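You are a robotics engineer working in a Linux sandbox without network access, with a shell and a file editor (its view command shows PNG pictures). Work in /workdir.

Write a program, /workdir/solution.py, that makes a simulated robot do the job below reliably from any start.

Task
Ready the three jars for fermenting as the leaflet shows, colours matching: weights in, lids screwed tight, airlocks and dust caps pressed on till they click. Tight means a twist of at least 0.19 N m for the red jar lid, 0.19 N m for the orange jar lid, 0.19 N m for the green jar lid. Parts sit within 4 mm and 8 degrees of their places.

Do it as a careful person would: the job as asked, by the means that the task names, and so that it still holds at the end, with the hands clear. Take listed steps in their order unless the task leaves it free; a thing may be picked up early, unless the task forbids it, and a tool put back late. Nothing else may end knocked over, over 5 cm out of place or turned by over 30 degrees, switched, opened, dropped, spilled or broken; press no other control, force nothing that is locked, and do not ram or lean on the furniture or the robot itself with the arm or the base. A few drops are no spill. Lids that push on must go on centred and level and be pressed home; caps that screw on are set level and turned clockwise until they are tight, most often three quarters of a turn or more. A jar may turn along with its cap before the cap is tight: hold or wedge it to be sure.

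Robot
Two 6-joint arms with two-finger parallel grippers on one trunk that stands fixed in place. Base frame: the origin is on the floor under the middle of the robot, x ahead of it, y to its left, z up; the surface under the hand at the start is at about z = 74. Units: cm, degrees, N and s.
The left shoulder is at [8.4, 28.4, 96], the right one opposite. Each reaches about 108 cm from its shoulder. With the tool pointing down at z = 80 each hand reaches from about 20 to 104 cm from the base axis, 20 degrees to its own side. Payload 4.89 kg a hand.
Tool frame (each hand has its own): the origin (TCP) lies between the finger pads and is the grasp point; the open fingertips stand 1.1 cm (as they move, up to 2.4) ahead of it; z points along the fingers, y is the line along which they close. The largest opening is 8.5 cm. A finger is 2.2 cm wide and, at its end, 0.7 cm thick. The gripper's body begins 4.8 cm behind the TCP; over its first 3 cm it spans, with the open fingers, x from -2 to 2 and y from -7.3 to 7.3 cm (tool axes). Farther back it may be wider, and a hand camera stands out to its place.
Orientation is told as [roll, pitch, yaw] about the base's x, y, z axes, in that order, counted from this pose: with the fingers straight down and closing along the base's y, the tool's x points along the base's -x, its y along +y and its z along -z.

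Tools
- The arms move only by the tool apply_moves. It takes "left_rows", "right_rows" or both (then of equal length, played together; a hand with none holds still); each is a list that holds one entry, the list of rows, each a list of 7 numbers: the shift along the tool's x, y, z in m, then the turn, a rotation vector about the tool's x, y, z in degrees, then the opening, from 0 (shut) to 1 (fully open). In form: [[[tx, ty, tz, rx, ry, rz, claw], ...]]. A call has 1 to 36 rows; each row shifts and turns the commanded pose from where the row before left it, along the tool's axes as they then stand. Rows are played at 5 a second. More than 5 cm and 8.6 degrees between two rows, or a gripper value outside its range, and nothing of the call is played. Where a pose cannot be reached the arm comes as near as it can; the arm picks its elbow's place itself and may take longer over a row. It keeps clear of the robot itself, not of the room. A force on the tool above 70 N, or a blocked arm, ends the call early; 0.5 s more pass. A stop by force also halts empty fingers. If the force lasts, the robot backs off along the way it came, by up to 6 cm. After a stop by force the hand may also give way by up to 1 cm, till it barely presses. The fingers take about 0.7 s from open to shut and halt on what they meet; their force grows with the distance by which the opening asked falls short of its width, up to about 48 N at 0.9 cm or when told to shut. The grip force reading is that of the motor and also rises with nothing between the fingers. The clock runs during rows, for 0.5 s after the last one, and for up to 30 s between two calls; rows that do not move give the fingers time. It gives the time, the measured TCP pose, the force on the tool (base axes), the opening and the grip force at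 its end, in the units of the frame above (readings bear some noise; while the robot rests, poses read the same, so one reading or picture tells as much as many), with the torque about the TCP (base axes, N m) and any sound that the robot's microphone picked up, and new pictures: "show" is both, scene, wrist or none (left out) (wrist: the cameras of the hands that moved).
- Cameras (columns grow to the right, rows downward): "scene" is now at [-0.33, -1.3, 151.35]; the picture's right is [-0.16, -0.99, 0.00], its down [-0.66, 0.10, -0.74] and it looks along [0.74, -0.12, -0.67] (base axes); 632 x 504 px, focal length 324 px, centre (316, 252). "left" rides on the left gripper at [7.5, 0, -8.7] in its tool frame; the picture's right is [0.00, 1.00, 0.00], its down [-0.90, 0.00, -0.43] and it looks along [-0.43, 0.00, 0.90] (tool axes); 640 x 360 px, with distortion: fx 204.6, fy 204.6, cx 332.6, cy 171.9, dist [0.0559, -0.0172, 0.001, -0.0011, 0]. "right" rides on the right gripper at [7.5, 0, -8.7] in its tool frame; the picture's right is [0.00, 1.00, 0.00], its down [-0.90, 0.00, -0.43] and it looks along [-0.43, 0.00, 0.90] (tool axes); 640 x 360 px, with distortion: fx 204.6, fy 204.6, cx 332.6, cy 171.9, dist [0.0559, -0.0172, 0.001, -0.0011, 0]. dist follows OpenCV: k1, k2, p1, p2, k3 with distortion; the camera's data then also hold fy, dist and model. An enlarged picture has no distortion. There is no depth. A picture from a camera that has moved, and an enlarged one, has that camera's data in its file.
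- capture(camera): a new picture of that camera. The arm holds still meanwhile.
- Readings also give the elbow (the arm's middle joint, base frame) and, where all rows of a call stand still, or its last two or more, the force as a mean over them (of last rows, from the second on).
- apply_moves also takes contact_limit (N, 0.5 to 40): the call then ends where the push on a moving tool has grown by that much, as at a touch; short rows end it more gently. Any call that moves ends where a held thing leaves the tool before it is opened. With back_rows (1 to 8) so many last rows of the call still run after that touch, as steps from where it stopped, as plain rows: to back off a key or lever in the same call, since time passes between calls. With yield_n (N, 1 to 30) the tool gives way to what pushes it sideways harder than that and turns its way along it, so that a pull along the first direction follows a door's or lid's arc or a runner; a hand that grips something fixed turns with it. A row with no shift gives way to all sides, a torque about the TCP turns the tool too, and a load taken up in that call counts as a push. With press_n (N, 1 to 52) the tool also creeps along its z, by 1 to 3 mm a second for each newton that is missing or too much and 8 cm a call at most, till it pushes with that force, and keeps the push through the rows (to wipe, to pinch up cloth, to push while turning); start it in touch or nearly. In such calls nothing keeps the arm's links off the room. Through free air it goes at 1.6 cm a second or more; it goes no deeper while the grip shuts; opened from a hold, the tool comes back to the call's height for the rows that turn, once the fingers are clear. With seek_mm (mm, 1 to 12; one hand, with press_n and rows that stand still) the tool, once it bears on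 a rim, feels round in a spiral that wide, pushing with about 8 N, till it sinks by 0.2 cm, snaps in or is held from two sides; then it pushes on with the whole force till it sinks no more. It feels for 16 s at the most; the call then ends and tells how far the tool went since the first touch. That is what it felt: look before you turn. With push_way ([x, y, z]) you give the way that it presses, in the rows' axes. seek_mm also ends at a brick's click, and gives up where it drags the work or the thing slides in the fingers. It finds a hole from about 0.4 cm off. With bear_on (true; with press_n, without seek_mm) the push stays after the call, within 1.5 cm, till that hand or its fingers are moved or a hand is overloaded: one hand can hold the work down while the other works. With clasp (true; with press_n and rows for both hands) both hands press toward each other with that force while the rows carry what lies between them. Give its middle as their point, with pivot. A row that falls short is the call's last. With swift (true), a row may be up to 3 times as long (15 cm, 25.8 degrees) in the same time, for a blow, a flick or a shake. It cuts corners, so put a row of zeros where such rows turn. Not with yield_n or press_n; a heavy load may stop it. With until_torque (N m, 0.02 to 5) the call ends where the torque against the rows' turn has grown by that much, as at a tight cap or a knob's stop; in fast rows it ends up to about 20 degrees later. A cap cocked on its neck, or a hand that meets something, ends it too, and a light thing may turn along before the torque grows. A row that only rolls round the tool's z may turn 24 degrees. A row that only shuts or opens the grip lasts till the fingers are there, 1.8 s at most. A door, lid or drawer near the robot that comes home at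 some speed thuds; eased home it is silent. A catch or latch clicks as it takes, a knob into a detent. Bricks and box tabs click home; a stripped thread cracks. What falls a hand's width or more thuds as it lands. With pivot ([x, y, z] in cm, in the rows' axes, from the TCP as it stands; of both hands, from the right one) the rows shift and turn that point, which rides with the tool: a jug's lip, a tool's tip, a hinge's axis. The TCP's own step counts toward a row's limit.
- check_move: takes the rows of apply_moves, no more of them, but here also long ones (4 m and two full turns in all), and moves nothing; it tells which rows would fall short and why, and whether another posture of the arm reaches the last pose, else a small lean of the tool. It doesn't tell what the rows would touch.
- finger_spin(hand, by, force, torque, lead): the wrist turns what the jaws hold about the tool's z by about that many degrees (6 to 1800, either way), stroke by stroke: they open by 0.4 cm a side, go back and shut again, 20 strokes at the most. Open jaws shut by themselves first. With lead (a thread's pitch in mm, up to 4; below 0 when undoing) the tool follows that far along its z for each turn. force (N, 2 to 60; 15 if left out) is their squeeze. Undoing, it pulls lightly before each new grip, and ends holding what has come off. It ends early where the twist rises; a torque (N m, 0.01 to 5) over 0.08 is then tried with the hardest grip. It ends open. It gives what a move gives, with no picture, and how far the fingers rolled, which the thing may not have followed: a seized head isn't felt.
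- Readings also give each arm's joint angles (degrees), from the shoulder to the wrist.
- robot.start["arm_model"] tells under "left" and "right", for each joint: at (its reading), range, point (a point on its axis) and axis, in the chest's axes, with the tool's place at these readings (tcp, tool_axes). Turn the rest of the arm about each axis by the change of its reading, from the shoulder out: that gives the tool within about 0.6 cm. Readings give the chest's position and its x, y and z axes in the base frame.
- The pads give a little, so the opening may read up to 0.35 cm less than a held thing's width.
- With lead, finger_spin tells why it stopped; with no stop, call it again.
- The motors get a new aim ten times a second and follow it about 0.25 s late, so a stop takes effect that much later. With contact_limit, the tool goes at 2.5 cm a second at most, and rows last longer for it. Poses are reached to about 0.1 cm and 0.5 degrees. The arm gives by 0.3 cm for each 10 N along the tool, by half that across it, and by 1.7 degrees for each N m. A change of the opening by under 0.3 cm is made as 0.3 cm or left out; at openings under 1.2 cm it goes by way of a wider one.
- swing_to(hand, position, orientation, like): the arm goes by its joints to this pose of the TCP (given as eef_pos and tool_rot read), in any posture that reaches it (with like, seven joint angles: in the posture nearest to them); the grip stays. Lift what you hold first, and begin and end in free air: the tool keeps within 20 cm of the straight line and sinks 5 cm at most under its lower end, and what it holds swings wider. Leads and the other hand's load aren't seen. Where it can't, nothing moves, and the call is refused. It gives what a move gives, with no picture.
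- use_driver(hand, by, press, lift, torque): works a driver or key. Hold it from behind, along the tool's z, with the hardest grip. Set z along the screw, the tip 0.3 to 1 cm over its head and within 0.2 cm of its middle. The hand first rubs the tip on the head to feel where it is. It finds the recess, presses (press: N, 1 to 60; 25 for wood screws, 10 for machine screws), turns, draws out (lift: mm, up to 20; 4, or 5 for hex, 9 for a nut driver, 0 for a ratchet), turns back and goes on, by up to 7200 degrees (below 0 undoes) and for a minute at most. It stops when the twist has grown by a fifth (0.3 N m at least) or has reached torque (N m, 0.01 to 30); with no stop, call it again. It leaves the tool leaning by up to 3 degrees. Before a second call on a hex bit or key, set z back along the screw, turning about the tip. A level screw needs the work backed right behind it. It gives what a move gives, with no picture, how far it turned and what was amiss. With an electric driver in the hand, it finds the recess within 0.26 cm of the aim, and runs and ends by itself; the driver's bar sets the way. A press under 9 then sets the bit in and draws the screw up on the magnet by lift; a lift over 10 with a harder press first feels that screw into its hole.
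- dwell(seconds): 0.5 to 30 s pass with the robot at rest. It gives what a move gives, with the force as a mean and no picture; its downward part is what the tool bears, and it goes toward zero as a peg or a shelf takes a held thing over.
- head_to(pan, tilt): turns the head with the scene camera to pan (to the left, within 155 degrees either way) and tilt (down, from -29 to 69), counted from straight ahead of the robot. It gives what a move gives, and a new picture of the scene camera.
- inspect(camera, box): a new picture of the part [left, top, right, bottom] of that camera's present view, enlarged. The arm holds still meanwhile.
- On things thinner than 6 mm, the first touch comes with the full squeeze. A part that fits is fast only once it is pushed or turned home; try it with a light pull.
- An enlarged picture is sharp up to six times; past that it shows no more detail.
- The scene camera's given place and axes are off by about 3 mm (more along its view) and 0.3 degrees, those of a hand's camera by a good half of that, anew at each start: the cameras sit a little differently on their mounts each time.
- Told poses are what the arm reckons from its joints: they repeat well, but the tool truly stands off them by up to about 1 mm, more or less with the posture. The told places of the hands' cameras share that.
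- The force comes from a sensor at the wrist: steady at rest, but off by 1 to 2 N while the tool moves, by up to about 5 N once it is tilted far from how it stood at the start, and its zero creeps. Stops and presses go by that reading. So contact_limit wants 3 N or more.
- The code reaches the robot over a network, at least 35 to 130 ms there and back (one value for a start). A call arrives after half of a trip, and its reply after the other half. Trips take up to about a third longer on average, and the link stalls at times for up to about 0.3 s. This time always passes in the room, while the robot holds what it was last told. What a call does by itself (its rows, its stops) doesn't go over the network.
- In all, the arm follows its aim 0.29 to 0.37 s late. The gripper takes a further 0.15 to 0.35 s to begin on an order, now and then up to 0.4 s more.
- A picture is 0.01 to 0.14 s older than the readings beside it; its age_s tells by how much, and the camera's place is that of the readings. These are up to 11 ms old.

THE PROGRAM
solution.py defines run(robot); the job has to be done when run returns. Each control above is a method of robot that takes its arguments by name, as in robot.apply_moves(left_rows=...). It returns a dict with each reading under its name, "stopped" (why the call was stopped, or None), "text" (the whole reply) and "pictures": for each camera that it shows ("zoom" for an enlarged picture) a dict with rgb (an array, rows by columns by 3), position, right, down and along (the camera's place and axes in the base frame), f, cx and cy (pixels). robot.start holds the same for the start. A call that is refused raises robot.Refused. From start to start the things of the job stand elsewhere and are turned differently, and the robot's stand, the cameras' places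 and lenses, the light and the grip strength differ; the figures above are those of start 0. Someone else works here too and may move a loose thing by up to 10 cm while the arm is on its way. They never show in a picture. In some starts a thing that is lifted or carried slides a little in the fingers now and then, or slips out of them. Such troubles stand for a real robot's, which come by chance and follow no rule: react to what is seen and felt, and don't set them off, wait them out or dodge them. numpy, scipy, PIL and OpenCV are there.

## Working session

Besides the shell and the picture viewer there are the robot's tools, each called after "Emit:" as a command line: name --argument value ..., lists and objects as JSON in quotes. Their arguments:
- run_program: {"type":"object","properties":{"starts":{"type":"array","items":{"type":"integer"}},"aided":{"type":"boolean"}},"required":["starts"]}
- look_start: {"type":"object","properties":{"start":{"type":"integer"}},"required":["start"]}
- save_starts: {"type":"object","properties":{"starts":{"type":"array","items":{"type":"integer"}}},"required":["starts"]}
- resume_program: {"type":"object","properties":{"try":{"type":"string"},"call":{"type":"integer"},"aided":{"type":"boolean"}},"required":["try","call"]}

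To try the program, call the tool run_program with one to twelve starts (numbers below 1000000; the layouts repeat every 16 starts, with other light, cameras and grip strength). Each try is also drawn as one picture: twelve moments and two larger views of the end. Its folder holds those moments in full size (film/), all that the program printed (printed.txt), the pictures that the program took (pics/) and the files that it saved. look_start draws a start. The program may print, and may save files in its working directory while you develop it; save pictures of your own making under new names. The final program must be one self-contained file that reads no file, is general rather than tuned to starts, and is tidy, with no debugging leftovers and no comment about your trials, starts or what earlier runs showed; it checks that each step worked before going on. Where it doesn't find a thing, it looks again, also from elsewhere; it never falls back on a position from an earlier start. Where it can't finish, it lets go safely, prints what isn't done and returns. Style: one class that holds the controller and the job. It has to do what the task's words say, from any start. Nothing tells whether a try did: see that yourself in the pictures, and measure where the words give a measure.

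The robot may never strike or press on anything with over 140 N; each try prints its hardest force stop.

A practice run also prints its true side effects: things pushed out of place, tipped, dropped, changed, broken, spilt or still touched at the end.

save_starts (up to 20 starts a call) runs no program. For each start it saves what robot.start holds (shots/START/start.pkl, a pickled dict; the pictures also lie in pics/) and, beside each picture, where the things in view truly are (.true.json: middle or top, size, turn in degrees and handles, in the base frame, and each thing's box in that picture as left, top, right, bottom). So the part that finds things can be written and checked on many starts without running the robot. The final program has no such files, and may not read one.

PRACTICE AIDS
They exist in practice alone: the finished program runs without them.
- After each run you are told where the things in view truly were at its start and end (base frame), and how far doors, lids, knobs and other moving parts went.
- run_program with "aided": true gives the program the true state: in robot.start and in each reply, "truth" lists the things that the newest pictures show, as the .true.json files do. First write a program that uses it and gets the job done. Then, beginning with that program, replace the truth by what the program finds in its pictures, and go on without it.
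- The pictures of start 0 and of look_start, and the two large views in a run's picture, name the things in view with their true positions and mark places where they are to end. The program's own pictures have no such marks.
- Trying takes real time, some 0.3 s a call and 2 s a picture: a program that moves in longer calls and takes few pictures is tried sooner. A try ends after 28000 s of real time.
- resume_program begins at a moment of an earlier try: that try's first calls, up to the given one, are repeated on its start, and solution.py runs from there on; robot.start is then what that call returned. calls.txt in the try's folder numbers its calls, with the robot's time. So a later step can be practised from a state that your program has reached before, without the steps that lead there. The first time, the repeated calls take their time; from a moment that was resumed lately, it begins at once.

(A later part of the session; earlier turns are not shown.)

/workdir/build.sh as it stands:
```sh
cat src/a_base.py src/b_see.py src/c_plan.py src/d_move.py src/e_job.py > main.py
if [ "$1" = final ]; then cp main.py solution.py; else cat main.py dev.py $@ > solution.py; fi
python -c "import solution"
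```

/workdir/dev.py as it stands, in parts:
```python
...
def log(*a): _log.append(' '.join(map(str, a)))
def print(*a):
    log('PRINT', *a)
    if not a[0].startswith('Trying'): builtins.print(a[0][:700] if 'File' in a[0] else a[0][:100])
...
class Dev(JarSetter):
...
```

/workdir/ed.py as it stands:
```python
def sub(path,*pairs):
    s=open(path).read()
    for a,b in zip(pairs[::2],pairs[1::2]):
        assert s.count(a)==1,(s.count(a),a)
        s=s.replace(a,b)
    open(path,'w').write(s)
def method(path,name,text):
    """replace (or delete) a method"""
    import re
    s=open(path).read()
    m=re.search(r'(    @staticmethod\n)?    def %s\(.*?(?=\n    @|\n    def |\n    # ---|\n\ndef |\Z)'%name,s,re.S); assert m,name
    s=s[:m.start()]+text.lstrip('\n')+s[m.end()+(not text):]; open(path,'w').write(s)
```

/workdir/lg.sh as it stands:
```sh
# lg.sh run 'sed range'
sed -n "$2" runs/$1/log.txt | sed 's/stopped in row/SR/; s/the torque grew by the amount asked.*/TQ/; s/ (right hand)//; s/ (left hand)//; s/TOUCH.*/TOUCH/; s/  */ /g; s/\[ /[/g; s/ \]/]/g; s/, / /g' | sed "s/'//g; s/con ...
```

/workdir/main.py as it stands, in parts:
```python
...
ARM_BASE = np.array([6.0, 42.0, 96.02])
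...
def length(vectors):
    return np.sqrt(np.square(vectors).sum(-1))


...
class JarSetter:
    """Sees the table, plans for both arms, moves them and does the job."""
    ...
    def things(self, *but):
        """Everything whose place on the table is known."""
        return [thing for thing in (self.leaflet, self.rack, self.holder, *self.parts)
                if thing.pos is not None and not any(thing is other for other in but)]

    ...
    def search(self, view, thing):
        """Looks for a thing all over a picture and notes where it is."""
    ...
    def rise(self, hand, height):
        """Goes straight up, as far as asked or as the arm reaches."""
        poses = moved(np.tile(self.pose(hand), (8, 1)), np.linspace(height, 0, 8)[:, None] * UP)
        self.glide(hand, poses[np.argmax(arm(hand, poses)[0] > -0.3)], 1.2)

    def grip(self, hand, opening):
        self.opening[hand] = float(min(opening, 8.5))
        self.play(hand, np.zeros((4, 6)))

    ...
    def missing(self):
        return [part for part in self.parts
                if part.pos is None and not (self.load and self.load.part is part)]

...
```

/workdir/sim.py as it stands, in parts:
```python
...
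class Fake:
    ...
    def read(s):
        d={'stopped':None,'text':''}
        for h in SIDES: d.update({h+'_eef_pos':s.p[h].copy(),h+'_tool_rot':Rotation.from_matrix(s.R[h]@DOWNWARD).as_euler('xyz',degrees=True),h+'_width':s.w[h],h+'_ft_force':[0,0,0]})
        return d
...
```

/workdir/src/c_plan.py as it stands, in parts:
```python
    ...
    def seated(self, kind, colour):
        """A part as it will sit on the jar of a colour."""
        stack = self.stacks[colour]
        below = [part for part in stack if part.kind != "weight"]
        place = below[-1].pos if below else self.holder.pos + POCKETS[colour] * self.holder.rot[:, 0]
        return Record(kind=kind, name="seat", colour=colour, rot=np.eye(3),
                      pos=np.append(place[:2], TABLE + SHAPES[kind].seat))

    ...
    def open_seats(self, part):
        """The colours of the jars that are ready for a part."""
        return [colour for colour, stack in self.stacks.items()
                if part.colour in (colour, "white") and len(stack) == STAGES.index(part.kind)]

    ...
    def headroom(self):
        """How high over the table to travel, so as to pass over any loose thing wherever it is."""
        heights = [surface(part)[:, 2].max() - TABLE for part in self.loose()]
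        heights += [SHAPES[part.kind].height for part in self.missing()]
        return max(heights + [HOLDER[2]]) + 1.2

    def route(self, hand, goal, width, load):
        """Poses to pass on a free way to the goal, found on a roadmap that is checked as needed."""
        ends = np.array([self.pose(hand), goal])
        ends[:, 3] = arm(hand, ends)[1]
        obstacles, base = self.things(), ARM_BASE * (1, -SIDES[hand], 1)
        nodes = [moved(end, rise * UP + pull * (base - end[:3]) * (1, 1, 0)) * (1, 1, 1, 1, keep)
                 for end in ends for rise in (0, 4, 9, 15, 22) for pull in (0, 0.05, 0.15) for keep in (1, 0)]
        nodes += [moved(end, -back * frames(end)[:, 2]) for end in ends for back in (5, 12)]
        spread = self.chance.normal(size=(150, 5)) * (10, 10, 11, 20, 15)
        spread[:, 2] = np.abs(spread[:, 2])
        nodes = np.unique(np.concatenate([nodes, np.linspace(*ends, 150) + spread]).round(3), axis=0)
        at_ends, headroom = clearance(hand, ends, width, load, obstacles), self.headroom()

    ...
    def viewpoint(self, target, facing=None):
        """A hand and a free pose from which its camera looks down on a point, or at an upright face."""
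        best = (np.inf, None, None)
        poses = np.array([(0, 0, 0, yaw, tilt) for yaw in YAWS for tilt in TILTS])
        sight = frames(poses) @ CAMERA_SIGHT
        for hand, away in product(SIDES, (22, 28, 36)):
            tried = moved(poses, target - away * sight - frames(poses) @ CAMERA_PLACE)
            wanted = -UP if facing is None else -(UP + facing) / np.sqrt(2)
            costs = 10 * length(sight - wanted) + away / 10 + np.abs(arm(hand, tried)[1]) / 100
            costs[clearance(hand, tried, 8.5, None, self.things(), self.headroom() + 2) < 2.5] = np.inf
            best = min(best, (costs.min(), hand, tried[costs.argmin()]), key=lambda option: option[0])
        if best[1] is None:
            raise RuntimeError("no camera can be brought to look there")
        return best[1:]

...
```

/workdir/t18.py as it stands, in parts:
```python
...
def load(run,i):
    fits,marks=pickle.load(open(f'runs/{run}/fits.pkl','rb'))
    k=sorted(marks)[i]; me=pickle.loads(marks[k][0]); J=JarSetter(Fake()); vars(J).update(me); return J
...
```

```bash
cd /workdir && ./lg.sh 038_start147 '1,135p' 190
```

```text
ADVANCE airlock call 0
TAKE orange airlock [80.68 -30.66 75.6] right [79.5 -32.31 76.49 -131.06 -45.] open 6.4 cost 10.6 direct True
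 #1 t486.9 travel r n19 [79.48 -32.38 80.78 -130.79 -44.8] F [-2.0 0.1 1.6] M [-0.04 -0.03 -0.08] w 6.45 0.0 
 fit0 z0 refind orange airlock q0.08 d[0.29 -0.04 -0.01] err [0.17 -9.49 -0.01] tilt 90.0/90 
 fit1 z0 refind orange airlock q0.09 d[0.26 -0.1 0.01] err [2.55 -9.37 0.01] tilt 90.0/90 
 fit2 z1 find_racked orange airlock q0.00 d[0. 0. 0.] err [9.47 -34.67 2.5] tilt 0.0/90 
 fit3 z1 find_racked orange airlock q0.00 d[0. 0. 0.] err [9.41 -27.87 2.5] tilt 0.0/90 
 fit4 z1 find_racked orange airlock q0.13 d[0.12 -0.37 0.01] err [9.47 -21.43 2.51] tilt 0.0/90 
 fit5 z1 search orange airlock q0.79 d[-0.08 0.07 -0.02] err [-0.08 -0.06 -0.02] tilt 90.0/90 
 fit6 z1 search orange airlock q0.80 d[-0.37 -0.36 -0.03] err [-0.07 -0.06 -0.03] tilt 90.0/90 
 fit7 z1 search orange airlock q0.43 d[-0.12 0.17 0.02] err [0.69 0.95 0.02] tilt 90.0/90 
 fit8 z2 refind orange airlock q0.84 d[0.02 0.04 -0.07] err [-0.06 -0.02 -0.07] tilt 90.0/90 
 fit9 z2 refind orange airlock q0.83 d[-0.39 -0.29 -0.08] err [-0.06 -0.02 -0.08] tilt 90.0/90 
PRINT Trying again: the orange airlock doesnt lie as the grasp was planned.
 #6 t494.5 travel r n21 [47.84 -57.86 107.9 0. 0.2] F [0.1 -0.2 0.3] M [0.05 0.04 -0.02] w 6.45 0.1 
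 #10 t499.3 travel r n18 [95.6 -28.8 90.48 -104.85 -29.8] F [-1.3 0.0 1.5] M [-0.04 -0.08 -0.05] w 8.53 0.0 
 fit10 z6 find_racked green airlock q0.00 d[0. 0. 0.] err [2.77 -27.77 -10.4] tilt 0.0/0 
 fit11 z6 find_racked green airlock q0.00 d[0. 0. 0.] err [2.71 -20.97 -10.4] tilt 0.0/0 
 fit12 z6 find_racked green airlock q0.00 d[0. 0. 0.] err [2.65 -14.17 -10.4] tilt 0.0/0 
 fit13 z6 search green airlock q0.19 d[0.4 0.45 -0.01] err [-11.47 -1.73 -12.91] tilt 90.0/0 
 fit14 z6 search green airlock q0.21 d[-0.24 -0.09 0.] err [-11.96 -2.31 -12.9] tilt 90.0/0 
 fit15 z6 search green airlock q0.18 d[0.2 0.18 -0.01] err [-11.63 -1.1 -12.91] tilt 90.0/0 
 fit16 z6 find_seated green airlock q0.51 d[-0.21 -0.3 -0.18] err [-0.07 -0.21 -0.03] tilt 0.0/0 
 #12 t506.6 travel r n31 [92.22 -45.36 90.67 74.85 -29.9] F [0.5 -1.4 -0.1] M [0.16 0.01 -0.11] w 8.53 0.0 
 fit17 z7 find_racked green airlock q0.21 d[0.52 -0.46 0.01] err [3.39 -28.33 -10.39] tilt 0.0/0 
 fit18 z7 find_racked green airlock q0.35 d[0.64 -0.84 -0.] err [3.45 -21.91 -10.4] tilt 0.0/0 
 fit19 z7 find_racked green airlock q0.22 d[0.65 0.49 0.] err [3.39 -13.77 -10.4] tilt 0.0/0 
 fit20 z7 find_seated green airlock q0.00 d[0. 0. 0.] err [0.24 -0.01 0.15] tilt 0.0/0 
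 #14 t513.3 travel r n29 [93.39 -16.43 90.56 -89.95 -30.] F [-0.7 -0.1 1.3] M [-0.04 -0.03 -0.01] w 8.53 0.0 
 fit21 z8 find_racked green airlock q0.00 d[0. 0. 0.] err [2.87 -27.87 -10.4] tilt 0.0/0 
 fit22 z8 find_racked green airlock q0.00 d[0. 0. 0.] err [2.81 -21.07 -10.4] tilt 0.0/0 
 fit23 z8 find_racked green airlock q0.00 d[0. 0. 0.] err [2.75 -14.27 -10.4] tilt 0.0/0 
 fit24 z8 find_seated green airlock q0.00 d[0. 0. 0.] err [0.24 -0.01 0.15] tilt 0.0/0 
ADVANCE airlock call 15
TAKE orange airlock [80.74 -21.22 75.6] right [80.6 -21.23 75.84 2.63 30.] open 8.5 cost 39.1 direct False
 #16 t519.8 travel r n26 [80.57 -21.26 80.05 2.3 29.9] F [-2.1 -0.5 0.9] M [0.11 -0.19 0.09] w 8.53 0.0 
 fit25 z9 refind orange airlock q0.87 d[-0.06 -0.1 0.02] err [-0.12 -0.13 0.02] tilt 90.0/90 
 fit26 z9 refind orange airlock q0.88 d[-0.54 -0.74 0.02] err [-0.12 -0.13 0.02] tilt 90.0/90 
 fit27 z9 refind holder q0.76 d[0.02 -0.21 -0.03] err [-0.02 -0.12 -0.03] tilt 0.0/0 
 fit28 z9 refind holder q0.75 d[0.02 -0.2 -0.02] err [-0.02 -0.11 -0.02] tilt 0.0/0 
 #18 t520.9 glide r n1 [80.54 -21.29 79.03 2.3 29.9] F [-1.4 -0.2 0.3] M [0.1 -0.16 0.08] w 8.53 0.0 
 #19 t523.1 glide r n8 [80.56 -21.36 75.81 2.8 29.9] F [-1.8 -0.8 1.0] M [0.17 -0.13 0.13] w 8.53 0.1 {cl: 5} 
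 fit29 z10 refind orange airlock q0.91 d[0.03 0.01 -0.01] err [-0.08 -0.12 -0.01] tilt 90.0/90 
 fit30 z10 refind orange airlock q0.90 d[-0.35 -0.93 -0.01] err [-0.08 -0.12 -0.01] tilt 90.0/90 
 #21 t525.2 grip r n4 [80.52 -21.41 75.94 2.75 30.1] F [-2.1 -0.2 4.7] M [0.12 -0.15 0.09] w 7.05 50.9 
 #22 t526.7 glide r n4 [80.53 -21.41 79.95 2.75 30.] F [-1.5 -0.8 0.3] M [0.17 -0.14 0.1] w 7.05 50.2 
ASIDE orange airlock
 #23 t528.8 travel r n7 [75.02 -22.48 80.03 0.1 -0.1] F [0.2 -1.2 0.2] M [0.17 0.02 0.0] w 7.05 50.2 
 fit31 z11 check_load orange airlock q0.28 d[0.09 -0.03 0.1] err [0.11 -0.3 0.13] tilt 90.2/80 prior err [0.02 -0.28 0.03] tilt 90.2/80
 fit32 z11 check_load orange airlock q0.29 d[0.03 -0. 0.18] err [0.05 -0.28 0.21] tilt 90.2/80 prior err [0.02 -0.28 0.03] tilt 90.2/80
 fit33 z11 check_load orange airlock q0.40 d[1.28 0.04 -0.41] err [1.3 -0.24 -0.37] tilt 90.2/80 prior err [0.02 -0.28 0.03] tilt 90.2/80
 fit34 z11 check_load orange airlock q0.34 d[0.34 -0. 1.02] err [0.36 0.92 1.06] tilt 90.2/80 prior err [0.02 0.92 0.04] tilt 90.2/80
 fit35 z11 check_load orange airlock q0.34 d[0.9 0.03 0.] err [0.93 -1.45 0.03] tilt 90.2/80 prior err [0.03 -1.48 0.03] tilt 90.2/80
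 fit36 z11 check_load orange airlock q0.25 d[0.47 0.01 -0.64] err [0.49 1.93 -0.6] tilt 90.2/80 prior err [0.02 1.92 0.04] tilt 90.2/80
 #25 t531.2 glide r n7 [75.02 -22.47 76.85 0.1 -0.] F [0.2 -1.0 0.3] M [0.15 0.04 0.01] w 7.05 50.7 {cl: 4} 
 #26 t533.5 glide r n23 [75.04 -22.5 76.17 0.1 -0.] F [-0.2 -0.7 0.9] M [0.1 -0.05 0.0] w 7.05 50.3 {cl: 3} SR 8: TOUCH
 #27 t535.4 grip r n4 [75.04 -22.5 76.17 0.1 -0.] F [-0.3 -0.6 0.8] M [0.08 -0.05 0.0] w 8.25 0.1 
 #28 t536.8 glide r n4 [75.03 -22.49 80.35 0.1 -0.] F [0.0 -0.8 -0.4] M [0.11 -0.01 -0.01] w 8.25 0.1 
ADVANCE airlock call 28
TAKE orange airlock [75.04 -22.5 75.6] right [75.04 -24.54 76.49 -90. -45.] open 6.0 cost 6.2 direct True
 #29 t542.0 travel r n21 [75.01 -24.47 80.7 -89.97 -44.6] F [-0.7 -0.1 1.6] M [-0.09 0.01 -0.03] w 6.05 0.0 
 fit37 z12 refind orange airlock q0.21 d[0.13 -0.05 -0.02] err [0.58 -0.05 -0.02] tilt 90.0/90 
 fit38 z12 refind orange airlock q0.80 d[-0.21 -0.04 -0.03] err [-0.06 -0.04 -0.03] tilt 90.0/90 
 fit39 z13 refind orange airlock q0.80 d[0.01 0.02 -0.02] err [-0.05 -0.02 -0.02] tilt 90.0/90 
 fit40 z13 refind orange airlock q0.79 d[0.01 0.02 -0.02] err [-0.05 -0.02 -0.02] tilt 90.0/90 
PRINT Trying again: the orange airlock doesnt lie as the grasp was planned.
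 #33 t548.5 travel r n16 [47.91 -57.99 108.01 -0.1 -0.1] F [0.3 -0.8 -0.1] M [0.14 0.05 -0.01] w 6.05 0.1 
 #37 t553.2 travel r n18 [95.65 -28.7 90.62 -105. -30.] F [-1.1 0.0 1.1] M [-0.01 -0.07 -0.02] w 8.53 0.1 
 fit41 z17 find_racked green airlock q0.00 d[0. 0. 0.] err [2.87 -27.77 -10.4] tilt 0.0/0 
 fit42 z17 find_racked green airlock q0.00 d[0. 0. 0.] err [2.81 -20.97 -10.4] tilt 0.0/0 
 fit43 z17 find_racked green airlock q0.00 d[0. 0. 0.] err [2.75 -14.17 -10.4] tilt 0.0/0 
 fit44 z17 search green airlock q0.21 d[-0.34 -0.15 0.01] err [-12.13 -1.78 -12.89] tilt 90.0/0 
 fit45 z17 search green airlock q0.26 d[-0.09 0.32 0.] err [-11.94 -1.59 -12.9] tilt 90.0/0 
 fit46 z17 search green airlock q0.25 d[-0.59 0.35 0.01] err [-12.43 -0.82 -12.89] tilt 90.0/0 
 fit47 z17 find_seated green airlock q0.46 d[-0.13 -0.27 -0.11] err [0.11 -0.18 0.04] tilt 0.0/0 
 #39 t561.2 travel r n34 [92.2 -45.39 90.74 75. -30.1] F [0.1 -1.7 -0.5] M [0.17 -0.04 -0.07] w 8.53 0.1 
 fit48 z18 find_racked green airlock q0.22 d[0.52 -0.43 0.01] err [3.19 -28.2 -10.39] tilt 0.0/0 
 fit49 z18 find_racked green airlock q0.36 d[0.64 -0.86 0.] err [3.25 -21.83 -10.4] tilt 0.0/0 
 fit50 z18 find_racked green airlock q0.22 d[0.65 0.49 0.] err [3.19 -13.68 -10.4] tilt 0.0/0 
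 fit51 z18 find_seated green airlock q0.00 d[0. 0. 0.] err [0.04 0.09 0.15] tilt 0.0/0 
 #41 t568.7 travel r n33 [93.44 -16.44 90.5 -90. -29.9] F [-0.8 -0.3 0.5] M [0.03 -0.04 -0.04] w 8.53 0.0 
 fit52 z19 find_racked green airlock q0.00 d[0. 0. 0.] err [-1.23 -30.57 -10.3] tilt 0.0/23 
 fit53 z19 find_racked green airlock q0.00 d[0. 0. 0.] err [-1.29 -23.77 -10.3] tilt 0.0/23 
 fit54 z19 find_racked green airlock q0.00 d[0. 0. 0.] err [-1.35 -16.97 -10.3] tilt 0.0/23 
 fit55 z19 find_seated green airlock q0.00 d[0. 0. 0.] err [-3.86 -2.71 0.25] tilt 0.0/23 
ADVANCE airlock call 42
TAKE orange airlock [74.55 -22.52 75.6] right [73.96 -24.48 76.49 -106.57 -45.] open 6.0 cost 6.3 direct True
 #43 t572.8 travel r n15 [73.93 -24.56 80.73 -106.57 -44.7] F [-1.8 0.1 1.5] M [-0.07 -0.07 -0.11] w 6.05 0.0 
 fit56 z20 refind orange airlock q0.79 d[0.01 -0.04 -0.02] err [-0.05 -0.06 -0.02] tilt 90.0/90 
 fit57 z20 refind orange airlock q0.79 d[0.01 -0.04 -0.02] err [-0.05 -0.06 -0.02] tilt 90.0/90 
 #45 t573.8 glide r n1 [73.94 -24.45 79.74 -106.6 -45.2] F [-1.4 0.1 1.8] M [-0.09 -0.01 -0.08] w 6.05 0.1 
 #46 t576.1 glide r n8 [74.05 -24.51 76.47 -106.6 -45.2] F [-1.3 0.0 1.7] M [-0.07 0.0 -0.05] w 6.05 0.0 {cl: 5} 
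 fit58 z21 refind orange airlock q0.80 d[0.01 0.04 -0.05] err [-0.04 -0.02 -0.05] tilt 90.0/90 
 fit59 z21 refind orange airlock q0.80 d[0.01 0.04 -0.05] err [-0.04 -0.02 -0.05] tilt 90.0/90 
 #48 t578.5 grip r n4 [74.05 -24.51 76.47 -106.6 -45.2] F [-1.7 0.1 2.1] M [-0.11 -0.03 -0.1] w 3.15 50.6 
 #49 t580.0 glide r n4 [74.01 -24.52 80.66 -106.53 -45.2] F [-1.3 -0.2 0.8] M [0.02 -0.02 -0.06] w 3.15 50.8 
MOUNT orange airlock orange
 #50 t586.3 travel r n28 [86.19 -19.76 93.65 15.03 44.8] F [-2.7 -0.4 0.7] M [0.11 -0.17 0.06] w 3.15 51.1 
 fit60 z22 check_load orange airlock q0.84 d[0.08 0.02 0.02] err [0.01 -0.11 -0.09] tilt 0.1/0 prior err [-0.07 -0.14 -0.11] tilt 0.1/0
 fit61 z22 check_load orange airlock q0.84 d[0.11 0.03 0.01] err [0.04 -0.11 -0.1] tilt 0.4/0 prior err [-0.07 -0.14 -0.11] tilt 0.1/0
 fit62 z22 check_load orange airlock q0.84 d[0.1 0.03 0.01] err [0.03 -0.11 -0.09] tilt 0.2/0 prior err [-0.07 -0.14 -0.11] tilt 0.1/0
 fit63 z22 find_seat orange lid q0.81 d[-0.04 0.02 -0.03] err [-0.08 -0.14 -0.03] tilt 0.0/0 
 #52 t587.6 glide r n2 [85.93 -19.85 92.18 14.93 44.8] F [-2.5 0.1 1.2] M [0.06 -0.1 0.03] w 3.15 50.7 
 #53 t590.5 insert r n12 [86.06 -19.71 90.59 15.03 44.8] F [-2.5 -0.4 1.8] M [0.1 -0.11 0.09] w 3.15 50.4 {cl: 3.5} SR 12: TOUCH
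 #54 t592.0 press r n4 [86.05 -19.71 90.56 14.96 45.2] F [-3.0 -0.7 11.4] M [0.13 -0.16 0.1] w 3.15 51.0 {press_n: 12} 
 #55 t593.5 press r n4 [86.04 -19.71 90.55 14.99 45.5] F [-2.9 -0.6 16.9] M [0.11 -0.16 0.09] w 3.15 50.8 {press_n: 17} 
 #56 t594.9 press r n4 [86.01 -19.71 90.54 14.91 45.8] F [-3.1 -0.9 21.6] M [0.15 -0.23 0.11] w 3.15 50.8 {press_n: 22} 
 #57 t596.4 press r n4 [86. -19.72 90.51 14.91 46.1] F [-3.5 -1.0 26.6] M [0.19 -0.3 0.1] w 3.15 50.4 {press_n: 27} 
 #58 t597.7 press r n3 [86.03 -19.72 90.59 14.96 45.] F [-2.1 -0.6 5.3] M [0.15 -0.12 0.11] w 3.15 50.9 {press_n: 3} 
 #59 t599.9 grip r n4 [86.05 -19.74 90.57 14.96 45.] F [-2.7 -0.5 1.1] M [0.14 -0.13 0.09] w 4.53 0.1 
 #60 t601.6 glide r n5 [86.02 -19.75 95.23 14.97 44.5] F [-2.5 -0.2 0.7] M [0.11 -0.17 0.05] w 4.53 0.0 
 fit64 z23 find_seated orange airlock q0.83 d[0.08 0.04 -0.14] err [0. -0.09 -0.09] tilt 0.0/0 
ADVANCE airlock call 61
 #62 t604.2 travel r n9 [87.09 -19.49 97.4 -0.1 0.3] F [-0.1 -0.6 0.2] M [0.1 -0.01 -0.02] w 2.25 0.0 
 #63 t607.7 glide r n15 [86.91 -19.52 94.39 -0.1 0.2] F [0.1 -0.3 1.0] M [0.06 0.0 0.0] w 2.25 0.3 {cl: 4} SR 14: TOUCH
 #64 t609.1 press r n4 [87.02 -19.48 94.31 -0.1 0.5] F [-0.6 -0.1 27.4] M [0.14 0.06 -0.01] w 2.27 2.8 {press_n: 30} 
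 #65 t610.6 press r n4 [87. -19.49 94.21 -0.1 0.8] F [-2.1 -0.5 39.7] M [0.24 0.1 0.0] w 2.33 4.3 {press_n: 40} heard: snap
 #66 t611.9 press r n3 [87. -19.52 94.27 -0.1 -0.] F [-0.9 -1.7 7.3] M [0.15 0.01 0.0] w 2.25 0.0 {press_n: 3} 
 #67 t613.1 glide r n3 [86.95 -19.5 97.39 -0.1 -0.2] F [-0.2 -0.5 -0.5] M [0.06 -0.04 0.0] w 2.25 0.0 
 fit65 z24 find_seated orange airlock q0.92 d[0.07 0.03 -0.24] err [-0.01 -0.11 -0.09] tilt 0.0/0 
ADVANCE airlock call 68
 #69 t617.5 travel r n18 [48.12 -58.09 107.99 -0.1 -0.2] F [0.3 -0.2 0.1] M [0.06 0.05 0.0] w 2.25 0.0 
 #73 t622.6 travel r n18 [95.54 -28.47 90.81 -104.45 -30.] F [-0.9 0.0 1.3] M [-0.04 -0.02 -0.02] w 8.53 0.0 
 fit66 z28 find_racked green airlock q0.00 d[0. 0. 0.] err [-1.63 -30.87 -10.2] tilt 0.0/25 
 fit67 z28 find_racked green airlock q0.00 d[0. 0. 0.] err [-1.69 -24.07 -10.2] tilt 0.0/25 
 fit68 z28 find_racked green airlock q0.00 d[0. 0. 0.] err [-1.75 -17.27 -10.2] tilt 0.0/25 
 fit69 z28 search green airlock q0.18 d[-0.12 0.22 -0.] err [-1.25 -0.37 -12.7] tilt 90.0/25 
 fit70 z28 search green airlock q0.54 d[-0.11 -0.11 0.26] err [-1.23 -0.7 -12.44] tilt 129.0/25 
 fit71 z28 search green airlock q0.23 d[-0.43 -0.34 0.01] err [-1.3 -1.15 -12.69] tilt 90.0/25 
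 fit72 z28 search green airlock q0.38 d[-0.64 -0.46 -1.29] err [-1.51 -1.27 -13.99] tilt 97.6/25 
 fit73 z28 search green airlock q0.33 d[0.05 0.33 -0.01] err [-1.33 -0.04 -12.71] tilt 90.0/25 
 fit74 z28 search green airlock q0.45 d[-0.24 0.14 -2.2] err [-1.62 -0.23 -14.9] tilt 101.2/25 
 fit75 z28 find_seated green airlock q0.02 d[-0.06 -0.07 0.04] err [-4.32 -3.07 0.39] tilt 0.0/25 
 #76 t631.9 travel r n37 [92.13 -45.3 90.61 74.85 -29.8] F [0.6 -1.4 -0.3] M [0.13 0.02 -0.11] w 8.53 0.0 
 fit76 z29 find_racked green airlock q0.22 d[0.5 -0.42 0.01] err [-0.72 -30.88 -10.29] tilt 0.0/23 
```

View /workdir/runs/038_start147/film.png

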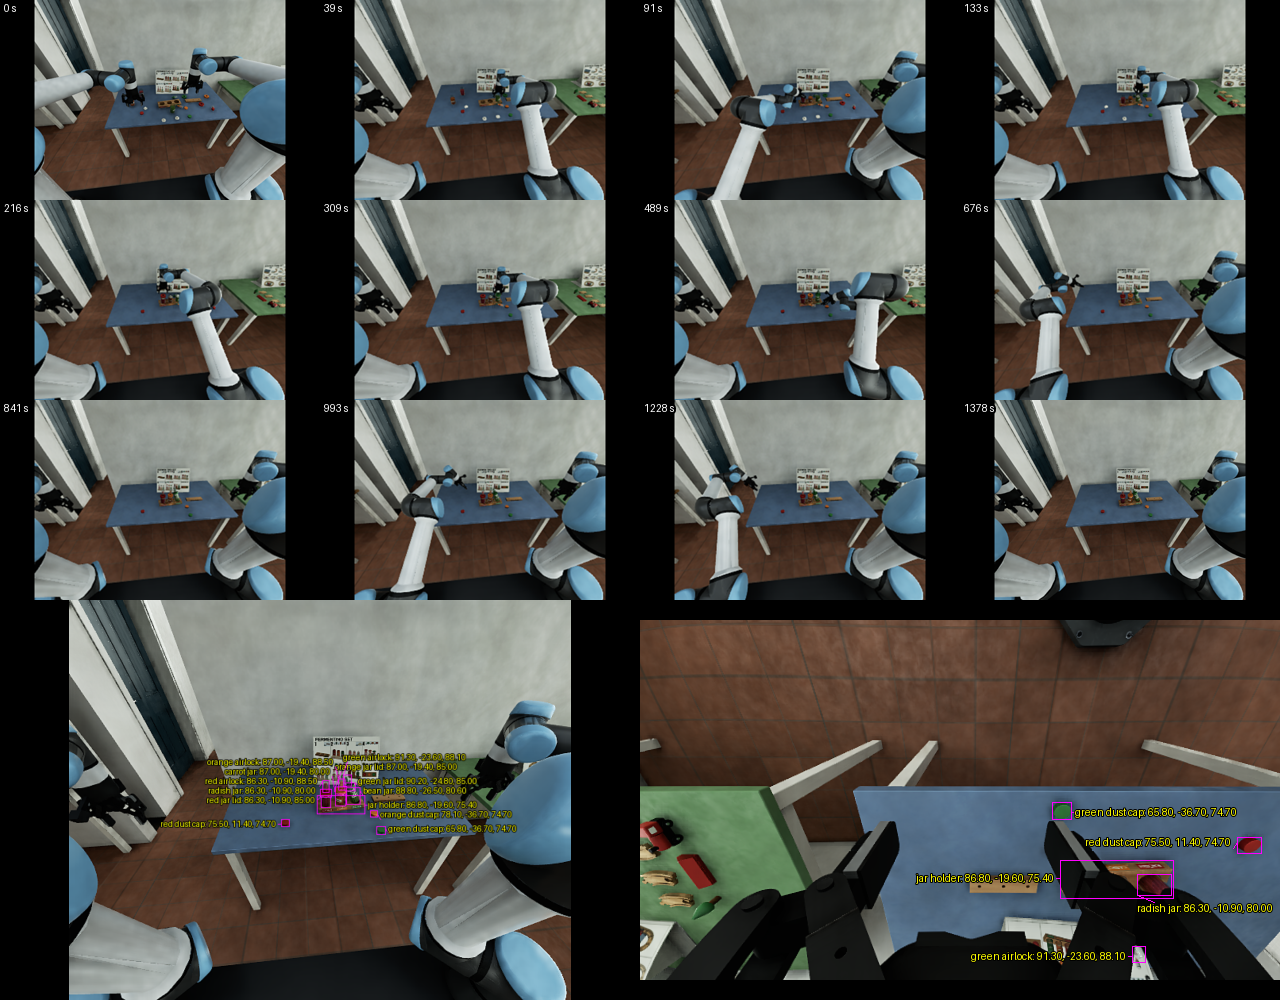

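```bash
cd /workdir && PYTHONPATH=. python - <<'EOF'
from ed import *
sub('src/c_plan.py','''    def route(self, hand, goal, width, load):''','''    def hazards(self):
        """What a travelling arm keeps off: the known things, and the seats at which a part got lost."""
        lost = [(part.last_seen, self.seated(part.kind, colour)) for part in self.missing()
                for colour in self.open_seats(part) if part.last_seen is not None]
        return self.things() + [seat for place, seat in lost if length((place - seat.pos)[:2]) < 5]

    def route(self, hand, goal, width, load):''',
"obstacles, base = self.things(), ARM_BASE","obstacles, base = self.hazards(), ARM_BASE",
"None, self.things(), self.headroom() + 2)","None, self.hazards(), self.headroom() + 2)")
EOF
cat > e19.py <<'EOF'
# force a too-wide first opening at each weight; stop after the weights
_lg = JarSetter.let_go
def _let_go(s, slack, rise):
    p = s.load.part
    if p.kind == 'weight' and rise == 1 and not getattr(p, 'forced', 0):
        p.forced = 1; slack = {'first': 0.4, 'second': 0.55, 'third': 0.8}[p.name.split()[0]]
        hand, w, s.load = s.load.hand, s.load.width, None
        s.grip(hand, w + slack); return s.rise(hand, rise)
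    return _lg(s, slack, rise)
JarSetter.let_go = _let_go
_adv = Dev.advance
def _advance(s, kind):
    if kind == 'lid': raise LookupError('enough')
    return _adv(s, kind)
Dev.advance = _advance
EOF
./build.sh e19.py; awk 'length>110' src/*.py
```

```text
(no output)
```

Emit:
run_program --starts '[138,140,146]' --aided true

```text
start 138: the program ran to its end; ended at 236 s after 120 calls; force stops 0; side effects: none; picture: runs/039_start138/film.png
truly, at the start (base frame, cm): jar holder middle [85.6, -4.4, 75.4], turned -89.0 degrees; radish jar middle [81.5, 31.9, 79.2], turned 137.0 degrees; pickling weight middle [66.7, -1.7, 75.1], turned 55.0 degrees; carrot jar middle [70.6, 19.7, 79.2], turned 125.0 degrees; pickling weight middle [100.0, 25.3, 75.1], turned -119.0 degrees; bean jar middle [86.3, 19.6, 79.2], turned -73.0 degrees; pickling weight middle [66.4, 8.5, 75.1], turned -94.0 degrees; red jar lid middle [70.8, -48.8, 74.9], turned -91.0 degrees; red airlock middle [81.4, -26.3, 75.6], turned 110.0 degrees; red dust cap middle [66.5, -12.4, 74.7], turned -152.0 degrees; orange jar lid middle [97.6, 2.6, 74.9], turned 111.0 degrees; orange airlock middle [68.0, -31.6, 75.6], turned 170.0 degrees; orange dust cap middle [69.3, -22.7, 74.7], turned -103.0 degrees; green jar lid middle [79.1, -41.4, 74.9], turned 176.0 degrees; green airlock middle [75.8, -6.1, 75.6], turned -9.0 degrees; green dust cap middle [94.7, -17.5, 74.7], turned -133.0 degrees
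truly, at the end (base frame, cm): jar holder middle [85.6, -4.4, 75.4], turned -89.0 degrees; radish jar middle [85.4, 4.2, 80.0], turned -162.0 degrees; pickling weight middle [85.9, -12.9, 83.5], turned 54.0 degrees; carrot jar middle [85.6, -4.5, 80.0], turned 63.0 degrees; pickling weight middle [85.6, -4.4, 83.5], turned -166.0 degrees; bean jar middle [85.9, -12.9, 80.0], turned -59.0 degrees; pickling weight middle [85.4, 4.1, 83.5], turned -19.0 degrees; red jar lid middle [70.8, -48.8, 74.9], turned -91.0 degrees; red airlock middle [81.4, -26.3, 75.6], turned 110.0 degrees; red dust cap middle [66.5, -12.4, 74.7], turned -152.0 degrees; orange jar lid middle [97.6, 2.6, 74.9], turned 111.0 degrees; orange airlock middle [68.0, -31.6, 75.6], turned 170.0 degrees; orange dust cap middle [69.3, -22.7, 74.7], turned -103.0 degrees; green jar lid middle [79.1, -41.4, 74.9], turned 176.0 degrees; green airlock middle [75.8, -6.1, 75.6], turned -9.0 degrees; green dust cap middle [94.7, -17.5, 74.7], turned -133.0 degrees
Giving up: enough. Not done: red lid, orange lid, green lid, red cap, orange cap, green cap, red air
real 245s cpu 12s mishaps 1 slips 0 {'red': 'jw', 'orange': 'jw', 'green': 'jw'}

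start 140: the program ran to its end; ended at 330 s after 171 calls; force stops 0; side effects: none; picture: runs/039_start140/film.png
truly, at the start (base frame, cm): jar holder middle [87.0, -15.0, 75.4], turned -90.0 degrees; radish jar middle [74.1, 3.4, 79.2], turned 61.0 degrees; pickling weight middle [66.9, -5.3, 75.1], turned 100.0 degrees; carrot jar middle [85.3, 3.0, 79.2], turned 104.0 degrees; pickling weight middle [94.8, 2.9, 75.1], turned 2.0 degrees; bean jar middle [74.8, 13.1, 79.2], turned 149.0 degrees; pickling weight middle [84.1, 21.6, 75.1], turned 96.0 degrees; red jar lid middle [79.2, -44.2, 74.9], turned -110.0 degrees; red airlock middle [72.4, -32.9, 75.6], turned 178.0 degrees; red dust cap middle [98.7, -10.8, 74.7], turned -12.0 degrees; orange jar lid middle [74.7, -19.9, 74.9], turned 164.0 degrees; orange airlock middle [97.8, -46.9, 75.6], turned -155.0 degrees; orange dust cap middle [96.6, -22.5, 74.7], turned -65.0 degrees; green jar lid middle [66.3, -23.3, 74.9], turned -172.0 degrees; green airlock middle [69.3, -43.3, 75.6], turned -16.0 degrees; green dust cap middle [73.9, -8.1, 74.7], turned 104.0 degrees
truly, at the end (base frame, cm): jar holder middle [87.0, -15.0, 75.4], turned -90.0 degrees; radish jar middle [87.0, -6.4, 80.0], turned 0.0 degrees; pickling weight middle [87.1, -23.5, 83.5], turned 100.0 degrees; carrot jar middle [86.9, -15.0, 80.0], turned 121.0 degrees; pickling weight middle [87.0, -6.4, 83.5], turned -102.0 degrees; bean jar middle [87.1, -23.5, 80.0], turned 105.0 degrees; pickling weight middle [86.9, -14.9, 83.5], turned 97.0 degrees; red jar lid middle [79.2, -44.2, 74.9], turned -110.0 degrees; red airlock middle [72.4, -32.9, 75.6], turned 178.0 degrees; red dust cap middle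 [77.6, -2.5, 74.7], turned 63.0 degrees; orange jar lid middle [74.7, -19.9, 74.9], turned 164.0 degrees; orange airlock middle [97.8, -46.9, 75.6], turned -155.0 degrees; orange dust cap middle [82.6, -35.0, 74.7], turned -65.0 degrees; green jar lid middle [66.3, -23.3, 74.9], turned -172.0 degrees; green airlock middle [69.3, -43.3, 75.6], turned -16.0 degrees; green dust cap middle [73.9, -8.1, 74.7], turned 104.0 degrees
Giving up: enough. Not done: red lid, orange lid, green lid, red cap, orange cap, green cap, red air
real 344s cpu 18s mishaps 2 slips 1 {'red': 'jw', 'orange': 'jw', 'green': 'jw'}

start 146: the program ran to its end; ended at 319 s after 151 calls; force stops 0; side effects: none; picture: runs/039_start146/film.png
truly, at the start (base frame, cm): jar holder middle [86.0, -11.0, 75.4], turned -88.0 degrees; radish jar middle [90.5, 37.1, 79.2], turned -107.0 degrees; pickling weight middle [95.7, 9.6, 75.1], turned 44.0 degrees; carrot jar middle [93.0, 20.3, 79.2], turned -133.0 degrees; pickling weight middle [69.1, 13.1, 75.1], turned -27.0 degrees; bean jar middle [83.6, 21.4, 79.2], turned 116.0 degrees; pickling weight middle [71.3, 24.0, 75.1], turned 47.0 degrees; red jar lid middle [67.5, -45.0, 74.9], turned 40.0 degrees; red airlock middle [95.4, -7.1, 75.6], turned -121.0 degrees; red dust cap middle [65.6, -14.2, 74.7], turned 175.0 degrees; orange jar lid middle [80.8, -32.0, 74.9], turned -115.0 degrees; orange airlock middle [71.8, -36.0, 75.6], turned -179.0 degrees; orange dust cap middle [73.2, -11.3, 74.7], turned -173.0 degrees; green jar lid middle [86.4, -54.8, 74.9], turned -68.0 degrees; green airlock middle [99.9, -45.3, 75.6], turned 156.0 degrees; green dust cap middle [76.2, 4.0, 74.7], turned 131.0 degrees
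truly, at the end (base frame, cm): jar holder middle [86.0, -11.0, 75.4], turned -88.0 degrees; radish jar middle [85.8, -2.5, 80.0], turned -105.0 degrees; pickling weight middle [85.8, -2.5, 83.5], turned -89.0 degrees; carrot jar middle [86.0, -10.8, 80.0], turned 168.0 degrees; pickling weight middle [86.4, -19.6, 83.5], turned -28.0 degrees; bean jar middle [86.4, -19.6, 80.0], turned 85.0 degrees; pickling weight middle [86.1, -10.8, 83.5], turned 33.0 degrees; red jar lid middle [67.5, -45.0, 74.9], turned 40.0 degrees; red airlock middle [85.0, 9.7, 75.6], turned -75.0 degrees; red dust cap middle [65.6, -14.2, 74.7], turned 175.0 degrees; orange jar lid middle [80.8, -32.0, 74.9], turned -115.0 degrees; orange airlock middle [71.8, -36.0, 75.6], turned -179.0 degrees; orange dust cap middle [73.2, -11.3, 74.7], turned -173.0 degrees; green jar lid middle [86.4, -54.8, 74.9], turned -68.0 degrees; green airlock middle [99.9, -45.3, 75.6], turned 156.0 degrees; green dust cap middle [76.2, 4.0, 74.7], turned 131.0 degrees
Giving up: enough. Not done: red lid, orange lid, green lid, red cap, orange cap, green cap, red air
real 323s cpu 15s mishaps 2 slips 0 {'red': 'jw', 'orange': 'jw', 'green': 'jw'}
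```

```bash
cd /workdir && cat > t27.py <<'EOF'
import glob,re,sys
for f in sorted(glob.glob(f'/workdir/runs/{sys.argv[1]}*/log.txt')):
    on=False; seq=[]
    for l in open(f).read().split('\n'):
        if l.startswith('MOUNT'): on='weight' in l; seq=[]
        elif l.startswith(('ADVANCE','TAKE','PRINT')):
            if on and seq: print(f.split('/')[-2][-3:],' '.join(seq))
            on=False
        elif on and l.startswith('  #'):
            m=re.search(r't[\d.]+ (\w+) .* F (\[.*?\]) .* w ([\d.]+) ([\d.]+)',l)
            seq.append(f'{m[1][:2]}:{eval(m[2])[2]}/{m[3]}')
EOF
python t27.py 039
```

```text
138 tr:-0.5/1.4 gl:-0.4/1.4 in:0.7/1.4 gr:0.7/1.88 gl:-0.2/1.92 gl:0.3/1.92
138 tr:0.0/1.4 gl:0.3/1.4 in:0.5/1.4 gr:0.8/1.8 gl:-0.4/1.84 gl:-0.3/1.84
138 tr:-0.2/1.4 gl:-0.2/1.4 in:0.7/1.4 gr:0.7/2.2 gl:-3.5/2.2 gl:-2.7/2.2 gr:0.3/1.4 gr:0.3/1.56 gl:0.4/1.64 gl:-0.1/1.64
140 tr:0.2/1.36 gl:0.2/1.36 in:0.7/1.36 gr:0.5/1.68 gl:-0.2/1.73 gl:-0.1/1.73
140 tr:-0.1/1.4 gl:0.1/1.4 in:0.9/1.4 gr:0.4/1.89 gl:-0.1/1.91 gl:-0.2/1.91
140 tr:0.2/1.4 gl:-0.1/1.4 in:1.2/1.4 gr:1.6/2.23 gl:0.0/2.23 gl:0.3/2.23
146 tr:0.4/1.41 gl:0.5/1.41 in:1.6/1.41 gr:1.6/1.79 gl:-3.5/1.79 gl:-2.1/1.79 gr:0.9/1.41 gr:0.6/1.56 gl:0.7/1.63 gl:0.3/1.63
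146 tr:0.2/1.37 gl:0.1/1.37 in:1.2/1.37 gr:1.0/1.94 gl:0.3/1.94 gl:0.1/1.94
146 tr:0.9/1.37 gl:0.1/1.37 in:1.1/1.37 gr:1.4/2.17 gl:-3.2/2.2 gl:-2.7/2.2 gr:1.1/1.37 gr:0.3/1.44 gr:0.9/1.67 gl:0.2/1.75 gl:0.6/1.75
```

```bash
cd /workdir && ./build.sh
```

```text
(no output)
```

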